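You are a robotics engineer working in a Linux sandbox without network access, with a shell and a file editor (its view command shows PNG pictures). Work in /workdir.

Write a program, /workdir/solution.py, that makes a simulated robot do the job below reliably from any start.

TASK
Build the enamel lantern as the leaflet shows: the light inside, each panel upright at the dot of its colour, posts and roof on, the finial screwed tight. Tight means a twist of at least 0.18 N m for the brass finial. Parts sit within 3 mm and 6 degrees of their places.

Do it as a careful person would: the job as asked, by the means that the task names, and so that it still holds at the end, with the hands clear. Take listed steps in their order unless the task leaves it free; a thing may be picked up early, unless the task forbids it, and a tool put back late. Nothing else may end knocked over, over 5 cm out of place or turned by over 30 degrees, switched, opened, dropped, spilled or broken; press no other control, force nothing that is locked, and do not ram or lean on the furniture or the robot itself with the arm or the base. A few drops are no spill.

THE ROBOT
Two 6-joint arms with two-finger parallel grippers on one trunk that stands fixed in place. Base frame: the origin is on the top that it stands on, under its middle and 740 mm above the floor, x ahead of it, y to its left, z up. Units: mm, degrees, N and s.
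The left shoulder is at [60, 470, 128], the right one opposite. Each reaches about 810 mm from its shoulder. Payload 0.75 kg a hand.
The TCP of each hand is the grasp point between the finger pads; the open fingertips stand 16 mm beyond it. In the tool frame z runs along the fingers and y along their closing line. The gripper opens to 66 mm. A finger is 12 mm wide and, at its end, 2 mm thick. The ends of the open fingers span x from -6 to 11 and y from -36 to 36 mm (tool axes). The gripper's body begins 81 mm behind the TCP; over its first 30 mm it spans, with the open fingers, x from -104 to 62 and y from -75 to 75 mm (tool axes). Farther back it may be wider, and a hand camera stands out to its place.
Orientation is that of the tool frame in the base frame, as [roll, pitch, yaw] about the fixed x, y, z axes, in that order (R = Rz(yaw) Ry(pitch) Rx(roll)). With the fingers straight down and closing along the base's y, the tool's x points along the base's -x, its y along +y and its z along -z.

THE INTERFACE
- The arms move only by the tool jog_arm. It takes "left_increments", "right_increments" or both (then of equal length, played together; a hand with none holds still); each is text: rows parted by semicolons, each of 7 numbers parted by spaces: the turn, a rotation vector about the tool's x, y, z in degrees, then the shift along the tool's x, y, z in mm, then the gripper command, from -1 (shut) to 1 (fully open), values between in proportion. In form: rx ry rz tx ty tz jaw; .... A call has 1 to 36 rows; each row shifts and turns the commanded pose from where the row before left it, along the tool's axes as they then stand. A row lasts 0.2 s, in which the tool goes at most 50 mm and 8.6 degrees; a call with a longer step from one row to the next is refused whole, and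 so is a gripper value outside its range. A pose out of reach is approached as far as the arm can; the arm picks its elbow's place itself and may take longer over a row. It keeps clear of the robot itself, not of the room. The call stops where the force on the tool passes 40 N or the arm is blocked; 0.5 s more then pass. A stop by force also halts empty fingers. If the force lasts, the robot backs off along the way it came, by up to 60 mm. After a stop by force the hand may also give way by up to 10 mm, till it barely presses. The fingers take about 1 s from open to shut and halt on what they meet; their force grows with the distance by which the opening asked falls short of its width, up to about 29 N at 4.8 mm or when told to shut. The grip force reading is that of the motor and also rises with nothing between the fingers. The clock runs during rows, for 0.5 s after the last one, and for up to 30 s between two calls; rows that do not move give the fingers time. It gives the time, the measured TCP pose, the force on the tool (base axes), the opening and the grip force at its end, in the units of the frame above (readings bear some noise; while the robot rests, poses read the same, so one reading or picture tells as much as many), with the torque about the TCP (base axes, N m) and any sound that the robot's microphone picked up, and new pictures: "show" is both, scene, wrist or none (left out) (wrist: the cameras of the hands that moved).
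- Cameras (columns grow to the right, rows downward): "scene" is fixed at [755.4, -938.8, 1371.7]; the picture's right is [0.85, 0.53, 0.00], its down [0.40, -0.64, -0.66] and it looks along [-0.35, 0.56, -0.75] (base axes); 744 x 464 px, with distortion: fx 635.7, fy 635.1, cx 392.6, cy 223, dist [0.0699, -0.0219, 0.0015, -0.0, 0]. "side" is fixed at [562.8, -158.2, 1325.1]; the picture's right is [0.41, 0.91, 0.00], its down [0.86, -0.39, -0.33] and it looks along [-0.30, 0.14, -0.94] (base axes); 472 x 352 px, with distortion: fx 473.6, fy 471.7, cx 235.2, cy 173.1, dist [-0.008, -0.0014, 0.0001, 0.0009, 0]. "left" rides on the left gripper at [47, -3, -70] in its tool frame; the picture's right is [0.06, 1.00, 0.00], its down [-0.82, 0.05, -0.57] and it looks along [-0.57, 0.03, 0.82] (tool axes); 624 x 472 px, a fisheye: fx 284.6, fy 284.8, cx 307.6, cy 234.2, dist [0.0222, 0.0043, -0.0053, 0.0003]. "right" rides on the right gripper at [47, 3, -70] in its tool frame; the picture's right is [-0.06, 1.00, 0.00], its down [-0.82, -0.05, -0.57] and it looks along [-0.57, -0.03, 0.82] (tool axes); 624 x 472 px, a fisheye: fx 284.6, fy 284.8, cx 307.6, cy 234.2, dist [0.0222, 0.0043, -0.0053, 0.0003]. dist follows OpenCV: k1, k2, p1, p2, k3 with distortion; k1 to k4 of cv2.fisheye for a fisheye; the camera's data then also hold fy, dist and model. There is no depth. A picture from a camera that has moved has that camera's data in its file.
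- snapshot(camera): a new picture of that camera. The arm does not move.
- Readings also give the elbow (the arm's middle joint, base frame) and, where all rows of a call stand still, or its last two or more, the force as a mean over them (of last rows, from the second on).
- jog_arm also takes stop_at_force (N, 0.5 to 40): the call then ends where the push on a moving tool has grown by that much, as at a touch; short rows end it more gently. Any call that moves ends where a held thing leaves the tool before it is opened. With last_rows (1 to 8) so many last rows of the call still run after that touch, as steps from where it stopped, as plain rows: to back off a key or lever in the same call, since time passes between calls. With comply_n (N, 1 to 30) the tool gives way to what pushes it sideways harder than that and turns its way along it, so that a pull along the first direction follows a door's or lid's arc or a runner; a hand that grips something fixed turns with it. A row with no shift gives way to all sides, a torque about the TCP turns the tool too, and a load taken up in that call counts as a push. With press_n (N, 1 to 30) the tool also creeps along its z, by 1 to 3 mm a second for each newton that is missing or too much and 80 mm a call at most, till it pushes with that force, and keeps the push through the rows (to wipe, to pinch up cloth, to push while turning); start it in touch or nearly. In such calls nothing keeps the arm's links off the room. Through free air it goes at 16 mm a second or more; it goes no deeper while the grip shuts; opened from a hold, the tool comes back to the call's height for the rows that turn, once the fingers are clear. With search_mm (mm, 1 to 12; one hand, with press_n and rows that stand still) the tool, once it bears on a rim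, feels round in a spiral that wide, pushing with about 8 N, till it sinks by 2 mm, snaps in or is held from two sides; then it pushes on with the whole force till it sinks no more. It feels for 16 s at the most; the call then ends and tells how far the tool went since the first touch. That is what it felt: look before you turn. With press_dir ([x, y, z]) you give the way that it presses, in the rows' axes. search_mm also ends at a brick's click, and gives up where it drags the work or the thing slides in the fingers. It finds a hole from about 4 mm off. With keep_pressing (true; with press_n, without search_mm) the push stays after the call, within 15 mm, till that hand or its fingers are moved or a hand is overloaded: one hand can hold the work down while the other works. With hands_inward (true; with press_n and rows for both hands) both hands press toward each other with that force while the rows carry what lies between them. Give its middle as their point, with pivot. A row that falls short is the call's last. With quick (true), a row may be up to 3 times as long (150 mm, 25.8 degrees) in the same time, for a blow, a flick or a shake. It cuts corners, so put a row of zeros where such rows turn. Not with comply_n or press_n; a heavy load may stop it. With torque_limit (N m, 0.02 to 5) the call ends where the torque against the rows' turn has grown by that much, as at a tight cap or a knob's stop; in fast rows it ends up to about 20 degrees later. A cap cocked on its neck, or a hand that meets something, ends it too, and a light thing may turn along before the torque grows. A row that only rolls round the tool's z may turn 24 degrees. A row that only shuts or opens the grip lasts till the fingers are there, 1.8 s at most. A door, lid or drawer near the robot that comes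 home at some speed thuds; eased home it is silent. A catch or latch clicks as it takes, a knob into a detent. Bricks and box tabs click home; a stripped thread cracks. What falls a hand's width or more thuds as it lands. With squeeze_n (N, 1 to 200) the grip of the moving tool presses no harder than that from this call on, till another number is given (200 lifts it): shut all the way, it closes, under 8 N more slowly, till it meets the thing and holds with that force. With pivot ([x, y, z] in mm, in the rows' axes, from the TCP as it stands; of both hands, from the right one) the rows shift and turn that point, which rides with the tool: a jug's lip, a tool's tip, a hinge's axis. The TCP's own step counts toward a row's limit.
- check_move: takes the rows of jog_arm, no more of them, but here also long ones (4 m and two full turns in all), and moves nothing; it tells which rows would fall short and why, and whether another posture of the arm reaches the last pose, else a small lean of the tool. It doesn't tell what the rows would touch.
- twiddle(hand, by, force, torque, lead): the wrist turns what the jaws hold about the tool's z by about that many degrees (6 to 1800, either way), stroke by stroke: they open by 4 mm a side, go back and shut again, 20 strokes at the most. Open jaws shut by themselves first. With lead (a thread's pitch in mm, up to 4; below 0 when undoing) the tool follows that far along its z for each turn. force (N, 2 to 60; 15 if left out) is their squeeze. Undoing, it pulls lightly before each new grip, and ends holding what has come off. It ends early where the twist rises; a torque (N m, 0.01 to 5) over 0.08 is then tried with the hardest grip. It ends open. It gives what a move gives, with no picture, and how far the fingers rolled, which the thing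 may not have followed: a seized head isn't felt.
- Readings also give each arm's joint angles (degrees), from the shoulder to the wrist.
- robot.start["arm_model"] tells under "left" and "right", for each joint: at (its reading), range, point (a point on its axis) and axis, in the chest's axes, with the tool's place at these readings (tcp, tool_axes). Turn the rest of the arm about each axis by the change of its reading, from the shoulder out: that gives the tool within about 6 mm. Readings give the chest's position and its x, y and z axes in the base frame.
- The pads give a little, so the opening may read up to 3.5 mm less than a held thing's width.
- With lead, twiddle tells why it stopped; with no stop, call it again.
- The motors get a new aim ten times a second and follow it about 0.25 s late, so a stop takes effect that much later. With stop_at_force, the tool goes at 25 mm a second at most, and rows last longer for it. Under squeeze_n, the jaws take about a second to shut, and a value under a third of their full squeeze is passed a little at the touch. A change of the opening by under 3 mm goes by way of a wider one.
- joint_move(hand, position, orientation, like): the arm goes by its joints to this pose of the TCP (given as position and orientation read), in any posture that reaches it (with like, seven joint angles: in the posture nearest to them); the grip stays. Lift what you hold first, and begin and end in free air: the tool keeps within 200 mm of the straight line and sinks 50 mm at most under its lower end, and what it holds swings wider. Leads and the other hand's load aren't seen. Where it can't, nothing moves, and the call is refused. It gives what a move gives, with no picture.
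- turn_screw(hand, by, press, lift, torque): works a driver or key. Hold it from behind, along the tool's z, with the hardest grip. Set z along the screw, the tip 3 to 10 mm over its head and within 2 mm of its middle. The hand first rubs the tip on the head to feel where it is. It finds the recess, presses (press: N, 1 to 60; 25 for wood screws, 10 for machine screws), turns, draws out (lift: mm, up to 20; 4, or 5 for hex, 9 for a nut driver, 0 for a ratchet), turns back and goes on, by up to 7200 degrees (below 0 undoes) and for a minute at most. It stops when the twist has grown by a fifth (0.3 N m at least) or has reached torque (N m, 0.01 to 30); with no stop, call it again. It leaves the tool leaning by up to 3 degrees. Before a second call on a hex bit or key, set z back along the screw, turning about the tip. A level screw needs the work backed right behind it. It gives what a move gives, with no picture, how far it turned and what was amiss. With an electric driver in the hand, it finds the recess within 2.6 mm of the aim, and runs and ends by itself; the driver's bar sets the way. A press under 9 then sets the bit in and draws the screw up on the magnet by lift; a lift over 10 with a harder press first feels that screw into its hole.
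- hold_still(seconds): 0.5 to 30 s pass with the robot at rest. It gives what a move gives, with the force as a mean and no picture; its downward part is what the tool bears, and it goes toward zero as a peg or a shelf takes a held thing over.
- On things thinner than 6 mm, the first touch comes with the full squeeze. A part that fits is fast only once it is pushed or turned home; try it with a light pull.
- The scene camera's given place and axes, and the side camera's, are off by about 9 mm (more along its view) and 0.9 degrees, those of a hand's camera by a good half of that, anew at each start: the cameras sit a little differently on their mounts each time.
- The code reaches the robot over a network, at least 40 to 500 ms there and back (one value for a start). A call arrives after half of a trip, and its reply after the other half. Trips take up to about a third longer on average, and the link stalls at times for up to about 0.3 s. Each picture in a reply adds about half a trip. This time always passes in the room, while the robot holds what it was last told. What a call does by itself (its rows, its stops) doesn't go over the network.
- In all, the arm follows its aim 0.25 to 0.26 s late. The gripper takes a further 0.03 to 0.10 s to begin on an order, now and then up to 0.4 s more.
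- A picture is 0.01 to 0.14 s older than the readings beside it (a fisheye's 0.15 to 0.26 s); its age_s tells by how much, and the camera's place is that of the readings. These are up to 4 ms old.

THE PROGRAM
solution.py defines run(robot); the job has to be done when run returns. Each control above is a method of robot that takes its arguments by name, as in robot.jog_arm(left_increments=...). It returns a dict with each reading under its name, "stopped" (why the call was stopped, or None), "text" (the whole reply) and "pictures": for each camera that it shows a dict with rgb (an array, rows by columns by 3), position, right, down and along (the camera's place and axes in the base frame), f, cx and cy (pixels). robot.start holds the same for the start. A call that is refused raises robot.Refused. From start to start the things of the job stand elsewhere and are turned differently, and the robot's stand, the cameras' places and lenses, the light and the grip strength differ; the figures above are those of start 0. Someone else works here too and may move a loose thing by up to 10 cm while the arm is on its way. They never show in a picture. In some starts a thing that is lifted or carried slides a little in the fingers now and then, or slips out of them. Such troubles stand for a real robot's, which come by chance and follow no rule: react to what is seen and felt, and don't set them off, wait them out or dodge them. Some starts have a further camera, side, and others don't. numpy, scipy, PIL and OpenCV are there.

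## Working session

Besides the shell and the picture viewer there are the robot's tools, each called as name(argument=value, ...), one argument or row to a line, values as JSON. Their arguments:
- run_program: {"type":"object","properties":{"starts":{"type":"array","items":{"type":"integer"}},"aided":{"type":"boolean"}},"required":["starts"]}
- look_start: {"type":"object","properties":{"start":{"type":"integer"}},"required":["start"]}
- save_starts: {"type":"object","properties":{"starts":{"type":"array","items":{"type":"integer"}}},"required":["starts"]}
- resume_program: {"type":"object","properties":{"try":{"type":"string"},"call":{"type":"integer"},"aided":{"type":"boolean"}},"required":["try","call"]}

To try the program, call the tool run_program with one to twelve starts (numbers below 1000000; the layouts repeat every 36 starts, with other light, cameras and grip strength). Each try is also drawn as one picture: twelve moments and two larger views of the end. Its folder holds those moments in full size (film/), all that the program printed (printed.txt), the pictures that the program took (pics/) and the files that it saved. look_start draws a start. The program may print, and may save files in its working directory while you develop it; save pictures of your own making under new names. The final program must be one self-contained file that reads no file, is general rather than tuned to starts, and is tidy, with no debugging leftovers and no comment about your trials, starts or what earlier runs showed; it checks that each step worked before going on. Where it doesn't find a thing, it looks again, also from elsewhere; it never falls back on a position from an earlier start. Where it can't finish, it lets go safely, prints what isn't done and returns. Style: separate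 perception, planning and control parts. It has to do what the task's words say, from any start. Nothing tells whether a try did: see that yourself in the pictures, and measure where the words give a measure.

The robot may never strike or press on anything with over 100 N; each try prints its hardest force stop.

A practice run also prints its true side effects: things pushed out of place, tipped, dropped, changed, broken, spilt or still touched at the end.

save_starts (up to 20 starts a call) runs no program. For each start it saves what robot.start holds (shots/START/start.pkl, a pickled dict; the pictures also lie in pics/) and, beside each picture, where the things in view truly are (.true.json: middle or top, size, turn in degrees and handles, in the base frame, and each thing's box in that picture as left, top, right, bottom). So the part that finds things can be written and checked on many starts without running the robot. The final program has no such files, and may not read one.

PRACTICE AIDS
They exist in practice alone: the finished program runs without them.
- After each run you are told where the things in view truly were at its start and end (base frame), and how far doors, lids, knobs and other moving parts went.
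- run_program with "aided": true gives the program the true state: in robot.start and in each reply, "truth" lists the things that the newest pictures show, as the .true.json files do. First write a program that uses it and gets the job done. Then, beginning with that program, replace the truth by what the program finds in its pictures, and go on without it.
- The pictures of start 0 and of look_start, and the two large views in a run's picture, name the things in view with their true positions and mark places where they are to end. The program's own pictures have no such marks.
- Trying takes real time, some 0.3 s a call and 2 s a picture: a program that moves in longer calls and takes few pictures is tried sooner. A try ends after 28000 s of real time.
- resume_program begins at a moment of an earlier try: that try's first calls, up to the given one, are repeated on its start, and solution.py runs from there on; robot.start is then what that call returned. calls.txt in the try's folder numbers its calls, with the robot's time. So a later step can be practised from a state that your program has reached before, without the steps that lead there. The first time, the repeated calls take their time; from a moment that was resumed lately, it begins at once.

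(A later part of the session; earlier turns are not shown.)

```bash
cd /workdir; cat src/35_parts.py src/30_kit.py
```

```text
BASE = Base()
TRAY_TOP = 10.0


def rings(radii, heights, count=8):
    return np.array([r * spoke + z * Z for r in radii for z in heights
                     for spoke in heading(np.arange(count) * 360 / count + z)])


def grid(xs, ys, zs):
    return np.array(list(itertools.product(xs, ys, zs)), float)


def grip(height, lean, roll=0, yaw=0):
    """The tool's pose in a part's frame with the pads across its axis at this height."""
    rotation = tool_rotation(yaw, lean, roll)
    return frame(rotation, height * Z - rotation @ PAD)


def grips(height, leans):
    return [grip(height, lean) for lean in leans]


class Part:
    """A loose part.  Its frame lies in the middle of its bottom, with z up as it is to stand.

    Each kind has a width between the fingers, grips to fit it by, balls that stand in for it when
    carried, stances in which it is laid out, and marks: (colour, weight, points) that tell it from
    its surroundings.  Its entry is the height above its seat at which it starts into the lantern."""
    turns = range(0, 360, 15)  # the turns about z that leave it the same
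    run_up, aside = 30.0, 0.0  # how far above its entry and out from it the hand takes aim
    beyond = 0.0  # how far beyond its seat, as seen from the camera, it is aimed
    bite = 4.5  # how far past its entry it must be to count as started in
    release, short = -2.0, 4.5  # the height above its seat to which it is led, and how far short it may stop
    slop = (0.3, 0.3, 0.1, 4, 4, 1.5)  # the twist by which it may differ from a stance
    give = (0.5, 8, 0.5, 3, 0.3, 4)  # the twist by which it may shift between the pads
    gape = 14.0  # by how much the fingers open wider than it
    leeway = (3.5, 3, 3)  # how far the hand may be off its grip
    raising_grips = []  # those by which it can be taken lying and set down standing
    table_grips = []  # those by which it can be moved on the table
    stances, lying = [np.eye(4)], []  # how it stands on the table, and how it lies there
    topples = False  # whether it may lie from the start
    holder, picture = None, None

    def __init__(self, solid):
        self.solids, self.middle, self.height = [solid], solid.pose[:3, 3], 2 * solid.half[2]

    @property
    def opening(self):
        return self.width + self.gape

    def foot_marks(self, eye):
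        """Further marks that tell, from this eye, just where it ends."""
        return []

    def tipped(self, tilt, rise, step):
        """Stances with the axis tilted and the middle that high above the table."""
        return [shifted(spun(yaw) @ spun(tilt, Y), rise * Z) @ frame(position=-self.middle)
                for yaw in range(0, 360, step)]

    def rests(self, fallen=False):
        """Its stances on the table and on a tray."""
        stances = self.stances + self.lying * (fallen or self.topples)
        return [shifted(stance, level * Z) for level in (0, TRAY_TOP) for stance in stances]


class Lathe(Part):
    """A round part.  profile runs up its outside as (radius, height); each of its bands is a
    circle on it as (radius, height, normal, outward, tint), the directions as (radial, axial)."""
    profile, tint, bands = (), ANY, ()

    def __init__(self):
        self.profile = np.array(self.profile, float)
        super().__init__(Solid.cylinder(self.profile[:, 0].max(), 0, self.profile[-1, 1]))
        self.runs = np.diff(self.profile, axis=0)
        self.normals = unit(self.runs[:, ::-1] * [1, -1])

    def edges(self, eye):
        spokes = heading(bearing(eye) + np.arange(0, 360, 9))

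        def facing(normal, radius, height):
            return normal[0] * (spokes @ eye - radius) + normal[1] * (eye[2] - height) > 0

        def circle(radius, height, outward, tint):
            return Edges.of(radius * spokes + height * Z, np.cross(Z, spokes),
                            outward[0] * spokes + outward[1] * Z, tint)

        pieces = []
        for k, (normal, corner) in enumerate(zip(self.normals, self.profile)):
            cosine = (normal @ corner - normal[1] * eye[2]) / (normal[0] * norm(eye[:2]) + 1e-9)
            if abs(cosine) < 1:
                for spoke in heading(bearing(eye) + np.degrees(np.arccos(cosine)) * np.array([-1, 1])):
                    a, b, outward = (r * spoke + z * Z for r, z in (corner, self.profile[k + 1], normal))
                    pieces.append(Edges.line(a, b, outward, self.tint, int(norm(b - a) / 3) + 1))
            before = self.normals[k - 1]
            if k and self.runs[k] @ before < 0:
                folds = facing(normal, *corner) != facing(before, *corner)
                pieces.append(circle(*corner, normal + before, self.tint).where(folds))
        outline = Edges.join(pieces)
        rays = outline.points[:, None] + np.arange(-30, 31, 2)[:, None] * unit(outline.points - eye)[:, None]
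        depth = np.interp(rays[..., 2], *self.profile.T[::-1], 0, 0) - norm(rays[..., :2], axis=2)
        return Edges.join([outline.where(depth.max(1) < 0.6), *(
            circle(radius, height, outward, tint).where(facing(normal, *(0.15 * norm(eye) * np.array(normal)
                                                                        + (radius, height))))
            for radius, height, normal, outward, tint in self.bands)])


class Light(Lathe):
    name, width, tint, topples = "light", 39.0, BRIGHT, True
    entry, gape = Base.ROD_TOP - Base.PLATE, 24.0
    slop = (12, 12, 0.1, 4, 4, 4)
    profile = ((0, 0), (19.6, 0), (19.3, 32), (18, 34.3), (8.8, 37.6), (0, 37.61))
    bands = ((4.5, 37.6, (0, 1), (-1, 0), BRIGHT), (4.5, 0, (0, -1), (-1, 0), BRIGHT),
             (19.6, 8.2, (1, 0), (0, -1), (0.5, 0.3, -0.8)))

    def __init__(self):
        super().__init__()
        self.stances, self.lying = self.stances + self.tipped(26, 20, 60), self.tipped(90, 19.6, 30)
        around = np.vstack([rings((27,), (0, 19, 36)), rings((14,), (-8, 45))])
        self.marks = [("cream", 0.7, rings((16,), (14, 22, 31))), ("cream", -0.6, around),
                      ("pale", 0.7, rings((17,), (2, 18, 31))), ("pale", -0.6, around)]
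        self.balls = np.array([[0, 0, 19, 24.0]])
        self.grips = self.table_grips = grips(25, (50, 55, 45, 0, -45, 90, -90))
        self.raising_grips = grips(25, (50, -45))


class Finial(Lathe):
    name, width, tint, topples = "finial", 26.5, GLOSSY, True
    THREAD_START, PITCH = 182.4, 1.25
    entry, bite, run_up = Base.ROD_TOP - THREAD_START, 1.0, 20.0
    gape, give, leeway = 20.0, (0.2, 0.5, 0.2, 2, 0.3, 3), (1.8, 2.5, 1.7)
    slop = (12, 12, 0.1, 4, 4, 4)
    profile = ((0, 0), (11.2, 0), (11.2, 3), (13.25, 6.3), (13.25, 16), (11, 19.3), (6.2, 22.5), (8.4, 28.4),
               (5.2, 34.6), (1.4, 38.5), (0, 39))

    def __init__(self):
        super().__init__()
        self.stances, self.lying = self.stances + self.tipped(111, 12, 30), self.tipped(90, 13.25, 30)
        self.marks = [("brass", 1, np.vstack([rings((10,), (3, 10, 16)), rings((4,), (27, 32), 6)])),
                      ("brass", -0.8, np.vstack([rings((18,), (3, 16)), rings((13,), (25, 35)), rings((8,), (-6,))]))]
        self.balls = np.array([[0, 0, 11, 15.0], [0, 0, 30, 9]])
        self.grips = [frame(tool_rotation(0), (2.5, 0, 20))]
        self.raising_grips = grips(12, (42, -45, -52, -58))
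        self.table_grips = grips(12, (0, 25)) + self.raising_grips + grips(12, (90, -90, 110, -110, 125, -125))


class Post(Lathe):
    name, width, tint = "post", 16.0, RED
    entry, aside, beyond, release = Base.PIN_TOP - Base.RAIL_TOP, 14.0, 0.8, 12.0
    holder = Solid.cylinder(4, -10, 24)
    give = (0.5, 2, 0.4, 0.7, 0.2, 3)
    profile = ((0, 0), (6.9, 0), (7.9, 1), (7.9, 104), (6.9, 105), (0, 105))
    bands = ((7.9, 6, (1, 0), (0, -1), (0, 1, 0)), (7.9, 15, (1, 0), (0, 1), (0, 1, 0)))

    def __init__(self):
        super().__init__()
        self.lying = self.tipped(90, 7.9, 10)
        self.marks = [("red", 1, rings((5,), (20, 45, 70, 90, 102), 4)),
                      ("red", -0.7, rings((13,), (20, 60, 100, 112), 6))]
        self.balls = ball_row((0, 0, 8, 8), (0, 0, 97, 8), 10)
        self.grips = grips(97, (-25, -30, -15, -35, 0, -45))
        self.raising_grips = grips(97, (-45, -55, 45))
        self.table_grips = self.grips + self.raising_grips + [
            grip(height, lean) for height in (52, 75, 30) for lean in (90, -90)]

    def foot_marks(self, eye):
        near_side = 7.9 * heading(bearing(eye) + np.arange(-45, 46, 15))
        return [("lacquer", weight, np.vstack([near_side + z * Z for z in heights])) for weight, heights in (
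            (0.6, (3.5, 18, 22, 27)), (-0.5, (-2, -6, -12, -20, -30, -40)), (-0.1, (7.6, 13.4)))]


class Panel(Part):
    """A panel, with x through its faces.  Its picture is painted from ellipses on a ground colour,
    each as (across, up, half width, half height, colour); tint tells the ground from the frame."""
    width, turns = 46.0, (0, 180)
    entry, release = Base.RAIL_TOP - Base.PLATE, 1.0
    slop = (0.2, 1, 5, 4, 4, 1.5)
    holder = Solid.box((-10, -22, -10), (10, 22, 15))
    STRADDLE = 42.0  # the opening that takes in both faces however it leans, and the grips for that
    STRADDLES = [(0.02 * abs(lean) + 0.1 * abs(roll), grip(105, lean, roll, 90))
                 for lean, roll in itertools.product(range(-30, 31, 10), (0, 8, -8))]
    FACE = grid([3.15], np.r_[-21.6, np.linspace(-18, 18, 13), 21.6], np.linspace(3.5, 111.5, 28))

    def __init__(self, name="panel", tint=ANY, ground=None, ellipses=()):
        super().__init__(Solid.box((-3, -23, 0), (3, 23, 114)))
        self.name, self.tint = name, tint
        self.stances, self.lying = [spun(yaw) for yaw in range(0, 180, 10)], self.tipped(90, 3, 10)
        self.enamel = grid([0], np.linspace(-17, 17, 9), np.linspace(22, 104, 18))
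        self.marks = [("enamel", 0.7, grid([0], (-18, -6, 6, 18), (25, 50, 75, 100))),
                      ("brass", 1, np.vstack([grid([0], range(-20, 21, 5), [113]),
                                              grid([0], (-22, 22), (30, 60, 85, 105))])),
                      ("enamel", -0.8, np.vstack([grid([0], (-29, 29), (30, 60, 90, 110)),
                                                  grid((-10, 10), (-15, 0, 15), (115, 125))]))]
        self.balls = np.c_[grid([0], (-20, -7, 7, 20), np.linspace(3, 111, 9)), np.full(36, 3.5)]
        self.raising_grips = [shifted(grip(105, lean), np.sign(lean) * 4.2 * X) for lean in (45, -45, -55)]
        self.grips = grips(102, (0, 8, -10)) + grips(105, (0, 8, -10, 15, -20))
        self.table_grips = self.grips + grips(105, (-30, 40)) + self.raising_grips + [shifted(grip(57, 90), 2.2 * X)]
        if ground:
            _, across, up = self.FACE.T
            paint = np.tile(np.array(ground, float), (len(up), 1))
            for y, z, wide, high, colour in ellipses:
                paint += ramp(np.hypot((across - y) / wide, (up - z) / high), 1.12, 0.88)[:, None] * (colour - paint)
            paint[(abs(across) > 20.2) | (abs(up - 58.1) > 51.1)] = 100, 78, 38
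            self.picture = paint.reshape(15, 28, 3)

    def edges(self, eye):
        """At a grazing angle the brass frame mirrors its background, so only the enamel's edge counts."""
        half, axes = np.array([2.9, 23, 57]), np.eye(3)
        slant = abs(eye[0]) / norm(eye - self.middle)
        front = {(k, way): way * (eye - self.middle)[k] > half[k] for k in range(3) for way in (-1, 1)}
        pieces = []
        for (i, a), (j, b) in itertools.combinations(front, 2):
            rim, top = front[i, a] != front[j, b], (j, b) == (2, 1)
            if i != j and (rim and (top or slant > 0.22 or front[1, -1] or front[1, 1]) or top and front[i, a]):
                outward, along = a * axes[i] + b * axes[j], axes[3 - i - j] * half
                at = self.middle + outward * half
                pieces.append(Edges.line(at - along, at + along, outward, GLOSSY if rim else ANY,
                                         int(norm(along) / 4) + 7))
        if slant > 0.06:
            face, side, end = [3.15 * np.sign(eye[0]), 0, 58.1], 20.2 * Y, 51.1 * Z
            pieces += [Edges.line(face + out - along, face + out + along, out, self.tint, int(norm(along) / 3) + 6)
                       for out, along in [(side, end), (-side, end), (-end, side), (end, side)][:3 + (slant > 0.22)]]
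        return Edges.join(pieces)


class Roof(Part):
    """The roof, with x toward a corner."""
    name, width, turns = "roof", 34.0, range(0, 360, 60)
    SEAT = 127.7
    entry, gape, give = 53.0, 24.0, (1.5, 6, 5, 3, 0.5, 4)
    slop = (1, 1, 4, 4, 4, 1.5)
    RIB = np.array([(90, 0, 12.8), (72, 0, 14.5), (54, 0, 18.8), (36, 0, 24.6), (22, 0, 31.7)])
    hub = Solid.cylinder(17, 20, 46)

    def __init__(self):
        super().__init__(Solid.cylinder(90, 0, 16))
        self.solids += [Solid.cylinder(55, 0, 24), self.hub]
        self.height = 46.0
        self.stances = [spun(yaw) for yaw in range(0, 60, 4)]
        ribs = np.vstack([self.RIB @ turn(a * Z).T for a in self.turns])
        faces = np.vstack([self.RIB * [0.8, 1, 1] @ turn((a + 30) * Z).T for a in self.turns])
        self.marks = [("teal", 1, faces), ("brass", 0.6, ribs), ("brass", 0.3, rings((11,), (46,))),
                      ("teal", -0.5, 88 * heading(Base.SIDES) + 10 * Z)]
        self.balls = np.c_[np.vstack([rings((84,), (8,), 24), rings((50,), (12,), 8)]), np.full(32, 8.0)]
        self.grips = self.table_grips = [grip(41, lean, yaw=yaw) for lean in (0, 15, -15, 30, -30) for yaw in (30, 0)]

    def edges(self, eye):
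        pieces = []
        for angle in self.turns:
            rib = self.RIB @ turn(angle * Z).T
            for a, b in zip(rib, rib[1:]):
                side = unit(np.cross(b - a, eye - a))
                if unit(eye - a) @ unit(np.cross(heading(angle + 90), b - a)) > 0.15:
                    pieces += [Edges.line(a + 1.3 * way, b + 1.3 * way, way, GOLDEN, 4) for way in (side, -side)]
            if eye[2] > 0.4 * norm(eye):
                pieces.append(Edges.line((81.2, -40, 10), (81.2, 40, 10), X, ANY, 12).turned(turn((angle + 30) * Z)))
        top = [Edges.circle(46 * Z, 17, ANY, 30), Edges.circle(46 * Z, 4.65, BRIGHT, 12, -1)]
        return Edges.join([Edges.join(pieces).seen_past([self.hub], eye), *top] if pieces else top)


class Roofed:
    """The base and the roof as one shape, given the parts that are fitted, each with its seat."""

    def __init__(self, riders):
        self.seat = next(seat for part, seat in riders if part is ROOF)
        self.solids = [solid.moved(seat) for part, seat in riders for solid in part.solids]
        self.finial = [solid.moved(seat) for part, seat in riders if part is FINIAL for solid in part.solids]

    def edges(self, eye):
        roof = ROOF.edges(carry(inv(self.seat), eye)).moved(self.seat)
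        return Edges.join([BASE.edges(eye).seen_past(self.solids, eye), roof.seen_past(self.finial, eye)])


LIGHT, FINIAL, POST, ROOF, ANY_PANEL = Light(), Finial(), Post(), Roof(), Panel()
PINK, IVORY, NAVY, OCHRE = (143, 86, 78), (160, 142, 112), (43, 36, 52), (150, 120, 70)
PANELS = {
    "yellow": Panel("yellow panel", ANY, (146, 116, 25), [
        (0, 91.5, 12, 12, PINK), (0, 62, 8.8, 8.8, IVORY), (0, 33, 12, 12, PINK),
        (0, 91.5, 4.5, 4.5, OCHRE), (0, 62, 3.8, 3.8, OCHRE), (0, 33, 4.5, 4.5, OCHRE)]),
    "blue": Panel("blue panel", (-0.5, -0.35, 0.75), (20, 21, 66), [
        (0, 99.5, 6.4, 6.4, (112, 20, 12)), (-10.5, 55, 8, 7, IVORY), (11, 52, 8.5, 8.5, IVORY),
        (-0.5, 56, 3.5, 14, IVORY)]),
    "teal": Panel("teal panel", (-0.78, 0.15, 0.55), (26, 65, 64), [
        (-4, 93.5, 11.5, 9, NAVY), (8.5, 87, 6.5, 9, NAVY), (0.7, 63, 13, 8, (45, 60, 30)),
        (-4, 35, 11.5, 9, NAVY), (8.5, 28.5, 6.5, 9, NAVY)]),
}


# ----------------------------------------------------------------------------------------------
# Models of the kit
# ----------------------------------------------------------------------------------------------

class Edges(namedtuple("Edges", "points along outward tint")):
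    """Samples of a thing's edges.  The mix of red, green and blue in tint falls off outward; the
    shorter the tint, the more any other change of colour counts too."""

    @classmethod
    def of(cls, points, along, outward, tint):
        return cls(*(np.broadcast_to(np.asarray(a, float), np.shape(points))
                     for a in (points, along, outward, tint)))

    @classmethod
    def line(cls, a, b, outward, tint, count):
        points = np.linspace(a, b, 2 * count + 1)[1::2]
        return cls.of(points, unit(np.subtract(b, a)), outward, tint)

    @classmethod
    def circle(cls, centre, radius, tint, count, outward=1):
        spokes = heading(np.arange(count) * 360 / count)
        return cls.of(np.add(centre, radius * spokes), np.cross(Z, spokes), outward * spokes, tint)

    @classmethod
    def join(cls, pieces):
        return cls(*map(np.vstack, zip(*pieces)))

    def turned(self, rotation):
        return Edges(self.points @ rotation.T, self.along @ rotation.T, self.outward @ rotation.T, self.tint)

    def moved(self, pose):
        return self.turned(pose[:3, :3])._replace(points=carry(pose, self.points))

    def where(self, keep):
        return Edges(*(a[keep] for a in self))

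    def seen_past(self, solids, eye):
        edges = self
        for solid in solids:
            edges = edges.where(~solid.hides(eye, edges.points))
        return edges

    def drop(self, changes):
        """How much these changes of colour, one for each sample, look like the edge."""
        return (changes * self.tint).sum(-1) + np.maximum(1 - norm(self.tint, axis=1), 0) * norm(changes, axis=-1)


ANY = (0, 0, 0)
BRIGHT = (0.7, 0.7, 0)
DARK = (-0.58, -0.58, -0.58)
GOLDEN = (0.6, 0.35, -0.72)
GLOSSY = (0.2, 0.12, -0.24)
RED = (0.45, -0.45, 0)


class Fingers:
    """Both fingers as their own camera sees them."""

    def __init__(self, opening):
        self.corners = {name: np.add(at, opening / 2 * Y) for name, at in FINGER.items()}

    def edges(self, eye):
        one = Edges.join([Edges.line(self.corners[a], self.corners[b], outward, DARK, count)
                          for a, b, outward, count in (("heel", "far tip", -Y, 18),
                                                       ("far tip", "near tip", Z - Y, 5),
                                                       ("nail", "back", X + Y, 18),
                                                       ("window 1", "window 2", -X, 6),
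                                                       ("window 3", "window 4", Z, 6))])
        return Edges.join([one, one.turned(np.diag([1, -1, 1]))])

    def outlines(self):
        corners = [self.corners[name] for name in ("heel", "far tip", "near tip", "nail", "back")]
        inner = corners[1][1]
        corners += [(x, inner + y, z) for x, y, z in
                    ((27, 10, -42), (27, 34, -42), (22, 34, -70), (-20, 34, -75), (-26, 7, -75))]
        one = np.vstack([np.linspace(a, b, 8) for a, b in zip(corners, np.roll(corners, -1, 0))])
        return one, one * [1, -1, 1]


class Base:
    """The base, with its frame on the table and x toward a corner."""
    name = "base"
    PLATE, RAIL_TOP, PIN_TOP, ROD_TOP = 18.0, 29.0, 53.0, 187.0
    SLOT, DOT, PIN = 57.15, 71.74, 66.0
    SIDES = np.arange(30, 390, 60)
    CORNERS = np.arange(0, 360, 60)
    plate = Solid.cylinder(92, 0, 18)
    rod = Solid.cylinder(4, 0, ROD_TOP)

    def __init__(self, with_rod=True):
        self.with_rod, self.middle = with_rod, self.RAIL_TOP * Z
        side = [Edges.circle((self.DOT, 0, self.PLATE), 5.35, ANY, 12),
                Edges.line((79.7, -40, self.PLATE), (79.7, 40, self.PLATE), X, ANY, 12)]
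        side += [Edges.line((x, -20, self.RAIL_TOP), (x, 20, self.RAIL_TOP), way * X, BRIGHT, 10)
                 for x, way in ((50.77, -1), (53.56, 1), (60.74, -1), (63.56, 1))]
        corner = [Edges.circle((self.PIN, 0, self.RAIL_TOP), 8.04, BRIGHT, 20),
                  Edges.circle((self.PIN, 0, self.PIN_TOP), 2.15, BRIGHT, 8)]
        sector = Edges.join([Edges.join(side).turned(turn(30 * Z)), *corner])
        self.all_edges = Edges.join([sector.turned(turn(a * Z)) for a in self.CORNERS])
        self.pins = [Solid.cylinder(3.3, 0, self.PIN_TOP, at) for at in self.PIN * heading(self.CORNERS)]
        self.solids = [self.plate, Solid.cylinder(72, 0, self.RAIL_TOP), self.rod, *self.pins]
        self.marks = [("gleam", 1, self.hexagon((52.2, 62.1), self.RAIL_TOP)),
                      ("gleam", -1, self.hexagon((42, 57.15, 70), self.RAIL_TOP)),
                      ("brass", 0.3, self.hexagon((52.2, 62.1), self.RAIL_TOP)),
                      ("grey", 0.3, self.hexagon((30, 42, 75), self.PLATE))]

    def slot(self, index):
        return spun(self.SIDES[index]) @ frame(position=(self.SLOT, 0, self.PLATE))

    def pin(self, index):
        return spun(self.CORNERS[index]) @ frame(position=(self.PIN, 0, self.RAIL_TOP))

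    def dot(self, index):
        return carry(spun(self.SIDES[index]), rings((0, 2.5), (self.PLATE,), 4) + self.DOT * X)

    def hexagon(self, apothems, height):
        return np.array([turn(a * Z) @ (x, y, height) for a in self.SIDES for x in apothems
                         for y in np.linspace(-0.5 * x, 0.5 * x, 5)])

    def edges(self, eye):
        low = self.all_edges.seen_past([self.rod], eye)
        return Edges.join([low, self.rod_edges(eye)]) if self.with_rod else low

    def rod_edges(self, eye):
        across = unit(np.cross(Z, eye))
        cap = Edges.circle(self.ROD_TOP * Z, 3.1, ANY, 36)
        return Edges.join([cap.where(cap.outward @ eye < 0),
                           *(Edges.line(3.65 * side + 110 * Z, 3.65 * side + 184 * Z, side, GOLDEN, 18)
                             for side in (across, -across))])
```

```bash
cd /workdir; cat src/50_planning.py
```

```text
# ----------------------------------------------------------------------------------------------
# Planning
# ----------------------------------------------------------------------------------------------

ROW_SHIFT, ROW_TURN = 42.0, 11.0  # the most that the tool goes in one row
TRANSIT_MARGIN = 16.0


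def gaps(balls, solids):
    """Each ball's distance from the nearest solid, up to 50 mm."""
    least = np.full(len(balls), 50.0)
    low, high = balls[:, :3].min(0) - 90, balls[:, :3].max(0) + 90
    for solid in solids:
        middle = solid.pose[:3, 3]
        if norm(np.clip(middle, low, high) - middle) < norm(solid.half):
            least = np.minimum(least, solid.distance(balls[:, :3]) - balls[:, 3])
    return least


def carry_balls(pose, balls):
    return np.c_[carry(pose, balls[:, :3]), balls[:, 3]]


def link_balls(arm, joints):
    corner, elbow, wrist, _ = arm.links(joints + arm.offsets)
    across = 28 * unit(np.cross(Z, wrist - arm.shoulder))
    return np.vstack([*((*(at + side), 32) for at in (corner, elbow) for side in (across, -across)),
                      ball_row((*elbow, 42), (*wrist, 36), 7)])


def straight(arm, start, pose, count):
    """Readings at so many even steps of the tool's straight way to a pose; None if out of range."""
    first = arm.pose(start)
    swing = twist(inv(first) @ pose)[:3]
    path = [arm.joints(frame(first[:3, :3] @ turn(swing * part), first[:3, 3] * (1 - part) + pose[:3, 3] * part),
                       spare=-4) for part in np.linspace(0, 1, count + 1)[1:]]
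    return None if any(joints is None for joints in path) else [start, *path]


def rows_needed(arm, a, b):
    poses = [arm.drawn_pose(joints) for joints in np.linspace(a, b, 4)]
    steps = np.array([twist(inv(p) @ q) for p, q in zip(poses, poses[1:])])
    return 3 * max(norm(steps[:, :3], axis=1).max() / ROW_TURN, norm(steps[:, 3:], axis=1).max() / ROW_SHIFT)


class Router:
    """Finds ways for an arm among solids, with its fingers at an opening and a load in them."""

    def __init__(self, arm, solids, opening, load=np.zeros((0, 4))):
        self.arm, self.solids = arm, solids
        self.balls = np.vstack([finger_balls(opening), BODY_BALLS, load])

    def clearance(self, *postures):
        balls = [b for joints in postures for b in (carry_balls(self.arm.pose(joints), self.balls),
                                                    link_balls(self.arm, joints))]
        return gaps(np.vstack(balls), self.solids).min()

    def column(self, joints):
        """The readings on the way up from here, as far as that is free.  It veers where that gains room."""
        column, room = [joints], self.clearance(joints)
        least = min(room - 2.5, TRANSIT_MARGIN)
        for _ in range(24):
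            options, pose = [], self.arm.pose(column[-1])
            for veer in (0 * X, *5 * heading(np.arange(0, 360, 90))):
                above = self.arm.stretched_joints(shifted(pose, 12 * Z + veer), spare=-4)
                if above is not None and abs(above - column[-1]).max() < 15:
                    options.append((self.clearance(above) - 0.2 * norm(veer), above))
                    if options[0][0] > min(room + 1.5, TRANSIT_MARGIN + 4):
                        break
            room, above = max(options, key=lambda option: option[0], default=(-np.inf, None))
            if room < least:
                break
            column.append(above)
        return column

    def is_free(self, a, b, margin):
        count = int(3.5 * rows_needed(self.arm, a, b)) + 2
        postures = np.linspace(a, b, count)
        return all(self.clearance(*postures[k::4]) > margin for k in range(min(4, count)))

    def route(self, start, goal, margins=(TRANSIT_MARGIN, TRANSIT_MARGIN / 2)):
        """The legs of a short free way, each a list of readings; None if there is none."""
        columns = None
        for margin in margins:
            if self.is_free(start, goal, margin):
                return [[start, goal]]
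            columns = columns or (self.column(start), self.column(goal))
            legs = self.detour(*columns, margin)
            if legs:
                return legs
        return None

    def any_route(self, start, goal):
        """The same, by way of the arm's rest if there is no shorter one, or else with little room."""
        legs = self.route(start, goal)
        if legs is None:
            there, back = (self.route(a, b) or self.route(a, b, [TRANSIT_MARGIN / 4])
                           for a, b in ((start, self.arm.rest), (self.arm.rest, goal)))
            legs = there + back if there and back else None
        return legs

    def detour(self, up, down, margin):
        """Up one column, across by way of at most two further points, and down the other."""
        def exits(column):
            free = [k for k, joints in enumerate(column) if self.clearance(joints) > margin + 1]
            return sorted({*free[:1], *free[1::3], *free[-1:]})

        rises, falls = exits(up), exits(down)
        if not rises or not falls:
            return None
        nodes = [up[k] for k in rises] + [down[k] for k in falls] + self.waypoints(up[0], down[0], margin)
        size, first = len(nodes), len(rises)
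        places = np.array([self.arm.drawn_pose(joints)[:3, 3] for joints in nodes])
        cost = 3 + np.hypot(norm(places[:, None] - places, axis=2) / ROW_SHIFT,
                            norm(np.array(nodes)[:, None] - nodes, axis=2) / ROW_TURN / 2)
        enter, leave = np.full(size, np.inf), np.full(size, np.inf)
        enter[:first], leave[first:first + len(falls)] = 0.3 * np.array(rises), 0.3 * np.array(falls)
        tested = set()
        while len(tested) < 400:
            totals, steps = enter, []
            for _ in range(3):
                options = totals[:, None] + np.where(np.eye(size), 0, cost)
                steps.append(options.argmin(0))
                totals = options.min(0)
            if np.isinf((totals + leave).min()):
                break
            way = [int((totals + leave).argmin())]
            for step in reversed(steps):
                way.insert(0, int(step[way[0]]))
            hops = [(a, b) for a, b in zip(way, way[1:]) if a != b]
            for a, b in set(hops) - tested:
                tested.add((a, b))
                if not self.is_free(nodes[a], nodes[b], margin):
                    cost[a, b] = np.inf
            if all(np.isfinite(cost[hop]) for hop in hops):
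                legs = [up[:rises[way[0]] + 1], *([nodes[a], nodes[b]] for a, b in hops),
                        down[falls[way[-1] - first]::-1]]
                return [leg for leg in legs if len(leg) > 1]
        return None

    def waypoints(self, start, goal, margin):
        points = []
        for part, up, angle in itertools.product((0.3, 0.7), (0, 70, 150), (None, 0, 90, 180, 270)):
            offset = up * Z + (0 if angle is None else 100 * heading(angle))
            joints = self.arm.joints(shifted(self.arm.pose(start + part * (goal - start)), offset))
            if joints is not None and self.clearance(joints) > margin + 4:
                points.append(joints)
        return points


def look_pose(arm, target, rotation, distance, aside):
    """The tool's pose that shows the target a little above the picture's middle and so many degrees aside."""
    ray = rotation @ arm.mount[:3, :3] @ turn(12 * X) @ turn(aside * Y) @ Z
    return frame(rotation, target - distance * ray - rotation @ arm.mount[:3, 3])


def look_options(router, target, distance, leans=(-15, 5, 25), rolls=(-20, 0, 20), asides=(0,)):
    """Readings at which the camera sees the target from that far."""
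    options = []
    for yaw, lean, roll, aside in itertools.product(range(-180, 180, 30), leans, rolls, asides):
        joints = router.arm.joints(look_pose(router.arm, target, tool_rotation(yaw, lean, roll), distance, aside), 4)
        if joints is not None and abs(joints[5]) < 125 and router.clearance(joints) > TRANSIT_MARGIN + 4:
            options.append(joints)
    return options


def spread_out(options, features, count):
    """So many options whose features lie far apart, the first option among them."""
    features = np.array(features)
    chosen = [0]
    while len(chosen) < min(count, len(options)):
        chosen.append(int(norm(features[:, None] - features[chosen], axis=2).min(1).argmax()))
    return [options[k] for k in chosen]


def viewpoints(router, start, target, distance, count, **angles):
    """Up to so many readings that show the target from different sides, one of them near the start."""
    options = sorted(look_options(router, target, distance, **angles), key=lambda joints: abs(joints - start).max())
    eyes = [(router.arm.pose(joints) @ router.arm.mount)[:3, 3] for joints in options]
    return spread_out(options, eyes, count) if options else []


def tour(start, postures):
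    """The postures in the order that takes the least turning."""
    return min(itertools.permutations(postures),
               key=lambda order: abs(np.diff([start, *order], axis=0)).max(1).sum())


RUN_UP, HOVER = 30.0, 4.0  # how far above a part or its seat the hand takes aim, and checks its aim


@dataclass(eq=False)
class Thing:
    """One of the kit's parts and what is known of it."""
    part: Part
    pose: np.ndarray
    seat: np.ndarray = None  # its pose in the base's frame, once it is fitted
    home: np.ndarray = None  # where it was taken from the table
    lost: bool = False  # whether it has to be sought before its pose can be trusted

    def __str__(self):
        return self.part.name

    @property
    def solids(self):
        return [solid.moved(self.pose) for solid in self.part.solids]

    @property
    def middle(self):
        return carry(self.pose, self.part.middle)


class World:
    """What is known of the table."""
    UNSEEN = Solid.box((-100, -420, -400), (400, 420, 195))  # where things may stand before they are found

    def __init__(self):
        self.base_pose, self.dots = None, None
        self.anchor = None  # where the base stood on the table when it was last seen plainly
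        self.things, self.clutter = [], []
        self.spots = None  # where a thing can be set down; known once the table has been surveyed

    def set_base(self, pose, plainly=True):
        self.base_pose = pose
        if plainly:
            self.anchor = shifted(levelled(pose), -pose[2, 3] * Z)
        for thing in self.fitted():
            thing.pose = pose @ thing.seat

    def set_seat(self, thing, pose):
        thing.pose, thing.seat = pose, inv(self.base_pose) @ pose

    def fitted(self, kind=Part):
        return [thing for thing in self.things if thing.seat is not None and isinstance(thing.part, kind)]

    def riders(self):
        return [(thing.part, thing.seat) for thing in self.fitted()]

    @property
    def roof(self):
        """The roof once it is on, else None."""
        return next(iter(self.fitted(Roof)), None)

    def loose(self, part):
        return [thing for thing in self.things if thing.seat is None and thing.part is part]

    def is_open(self, part, seat):
        return not any(thing.part is part and norm(thing.seat[:2, 3] - seat[:2, 3]) < 20 for thing in self.fitted())

    def thing_solids(self, without=None):
        return [solid for thing in self.things if thing is not without and not thing.lost for solid in thing.solids]

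    def solids(self, without=None):
        return [solid.moved(self.base_pose) for solid in BASE.solids] + self.thing_solids(without)

    def obstacles(self, without=None):
        if self.spots is None:
            return [TABLE, *FIXTURES, self.UNSEEN]
        lost = [solid for thing in self.things if thing.lost for solid in thing.solids]
        return [TABLE, *FIXTURES, *self.clutter, *lost, *self.solids(without)]


def leaflet_steps(world, arms):
    """The parts and their seats in the leaflet's order.  Round the base the places farthest from the
    arm come first, so that the hand need not reach over what is built."""
    def far_first(side, seat):
        far = max(range(6), key=lambda k: norm((world.base_pose @ seat(k))[:3, 3] - arms[side].shoulder))
        return (far + np.array([0, 1, -1, 2, -2, 3])) % 6

    return [(LIGHT, frame(position=BASE.PLATE * Z)),
            *((PANELS[world.dots[k]], BASE.slot(k)) for k in far_first("right", BASE.slot)),
            *((POST, BASE.pin(k)) for k in far_first("left", BASE.pin)),
            (ROOF, frame(position=ROOF.SEAT * Z)), (FINIAL, frame(position=FINIAL.THREAD_START * Z))]


def way_in(part, goal):
    """A part's poses on its way to a goal: where it takes aim, where it turns straight down, where
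    its aim is checked, and where it is let go."""
    offsets = ((part.aside, 0, part.entry + part.run_up), (0, 0, part.entry + 3 * HOVER),
               (0, 0, part.entry + HOVER), (0, 0, max(part.release, 0)))
    return [goal @ frame(position=offset) for offset in offsets]


def way_down(pose, height=RUN_UP):
    return [shifted(pose, height * Z), pose]


def effort(router, poses, slack, room):
    """How awkward it is to lead the tool through these poses; infinite where that cannot be done with
    so many degrees of slack at the joints and so much room round the hand."""
    corners = []
    for pose in poses:
        corners.append(router.arm.joints(pose, spare=slack))
        if corners[-1] is None:
            return np.inf
    steps = [joints for a, b, p, q in zip(corners, corners[1:], poses, poses[1:])
             for joints in np.linspace(a, b, 2 + int(norm(p[:3, 3] - q[:3, 3]) / 20))]
    gap = router.clearance(*steps)
    spare = np.minimum(corners - JOINT_LOW, JOINT_HIGH - corners).min(0)
    if gap <= room:
        return np.inf
    return 8 / (gap + 1) + ramp(spare, 18, 0).sum() + abs(corners[-1][5]) / 400


def ranked_holds(router, part, way, grip, slack, room=None):
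    """The turns of a grip that lead a part along a way, as (effort, hold) with the easiest first."""
    room = max(0.3 * slack, -0.5) if room is None else room
    holds = [spun(angle) @ grip for angle in part.turns]
    rated = [(effort(router, [pose @ hold for pose in way], slack, room), hold) for hold in holds]
    return sorted((pair for pair in rated if np.isfinite(pair[0])), key=lambda pair: pair[0])


def carrier(arm, world, thing, held):
    """The router for an arm that carries the thing at this pose in the tool frame."""
    return Router(arm, world.obstacles(thing), thing.part.width, carry_balls(held, thing.part.balls))


def plan_delivery(arm, world, thing, held, start, way, spin):
    """The spin, this one if it will do, with which a carried thing gets to a way and along it."""
    placer, router = Router(arm, world.obstacles(thing), thing.part.width + 4), carrier(arm, world, thing, held)
    for slack in (2, -2):
        holds = [hold for _, hold in ranked_holds(placer, thing.part, way, spin @ inv(held), slack)]
        holds.sort(key=lambda hold: not np.allclose(hold @ held, spin))
        for hold in holds[:4]:
            if router.any_route(start, arm.joints(way[0] @ hold, slack)):
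                return hold @ held
    return None


# hold: the tool's pose in the part's frame; spin: the part's turn about its axis on the way.
Transfer = namedtuple("Transfer", "side thing hold spin way")


def plan_transfer(arms, world, things, way, choices, slack):
    """The easiest transfer of one of these like things along a way, by one of these grips, with the
    first arm that can do it; None if none can."""
    part = things[0].part
    for arm in arms:
        options, places = [], {}
        for thing, (rank, choice) in itertools.product(things, enumerate(choices)):
            picker, placer = (Router(arm, world.obstacles(thing), part.width + gap) for gap in (part.gape, 4))
            picks = ranked_holds(picker, part, way_down(thing.pose), choice, slack)[:2]
            if picks and rank not in places:
                places[rank] = ranked_holds(placer, part, way, choice, slack)[:3]
            options += [(a + b + 0.25 * rank, thing, pick, place) for a, pick in picks for b, place in places[rank]]
        for _, thing, pick, place in sorted(options, key=lambda option: option[0])[:12]:
            start, goal = arm.joints(way_down(thing.pose)[0] @ pick), arm.joints(way[0] @ place)
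            if (carrier(arm, world, thing, inv(pick)).route(start, goal)
                    and Router(arm, world.obstacles(), part.opening).route(arm.rest, start)):
                return Transfer(arm.side, thing, pick, place @ inv(pick), way)
    return None


def free_spots(world, thing, stances):
    """Ways down to the spots where there is room for the thing in one of these stances, the nearest first."""
    obstacles = world.obstacles(thing)[1:]
    poses = [shifted(stance, spot) for spot in sorted(world.spots, key=lambda spot: norm(spot - thing.middle))
             for stance in stances]
    return (way_down(pose, RUN_UP + TRAY_TOP) for pose in poses
            if gaps(carry_balls(pose, thing.part.balls), obstacles).min() > 25)


def plan_staging(arms, world, thing, stances, onward, slack):
    """The transfer that sets a thing down in one of these stances, at a spot where it can easily be
    taken by one of the onward grips, each given as (arm, grip); None if there is none."""
    part = thing.part
    routers = {arm: Router(arm, world.obstacles(thing), part.opening) for arm in arms}
    choices = [choice for choice in part.table_grips if any(
        ranked_holds(router, part, way_down(thing.pose), choice, slack) for router in routers.values())]
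    for ease in (16, 8) if choices else ():
        downs = (down for down in free_spots(world, thing, stances) if any(
            len(ranked_holds(routers[arm], part, down, choice, ease, 1)) > len(part.turns) / 12 for arm, choice in onward))
        for down in itertools.islice(downs, 25):
            transfer = plan_transfer(arms, world, [thing], down, choices, slack)
            if transfer:
                return transfer
    return None


def plan_fetch(arms, world, things, way):
    """The next transfer that gets one of these like things toward a way: along it if that can be done,
    else to a spot where the thing is stood up, else to one where it lies the right way for that."""
    thing, part = things[0], things[0].part
    arms = sorted(arms, key=lambda arm: norm(arm.shoulder - thing.middle))

    def transfers():
        for slack in (5, 2):
            yield plan_transfer(arms, world, things, way, part.grips, slack)
        for slack in (5, 2):
            fitting = [(arm, choice) for arm in arms for choice in part.grips
                       if ranked_holds(Router(arm, world.obstacles(thing), part.width + 4), part, way, choice, slack)]
            yield plan_staging(arms, world, thing, [np.eye(4)], fitting, slack)
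        yield plan_staging(arms, world, thing, part.lying, list(itertools.product(arms, part.raising_grips)), 2)

    for transfer in filter(None, transfers()):
        return transfer
    raise Trouble(f"the {thing} cannot be brought to its place from where it is")


def wrist_range(arm, pose):
    """The ends of the longest turn about its own axis that the hand can make at this place."""
    router, joints = Router(arm, FIXTURES, FULL_OPENING), arm.drawn_joints(pose)
    runs = itertools.groupby(range(-160, 161, 10),
                             lambda angle: router.clearance(np.r_[joints[:5], arm.sign * angle]) > 14)
    longest = max((list(run) for free, run in runs if free), key=len)
    return longest[0], longest[-1]


def plan_approach(arms, world, thing, way, choices, opening):
    """The side and the hold with which empty fingers most easily get along a way to a thing that stays
    where it is.  Each choice is (drawback, grip), and the first arm is preferred."""
    options = [(cost + drawback + 3 * rank, arm, hold) for rank, arm in enumerate(arms) for drawback, choice in choices
               for cost, hold in ranked_holds(Router(arm, world.obstacles(thing), opening), thing.part, way, choice, 2)]
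    for _, arm, hold in sorted(options, key=lambda option: option[0])[:30]:
        if Router(arm, world.obstacles(), opening).route(arm.rest, arm.joints(way[0] @ hold)):
            return arm.side, hold
    raise Trouble(f"the fingers do not get at the {thing}")
```

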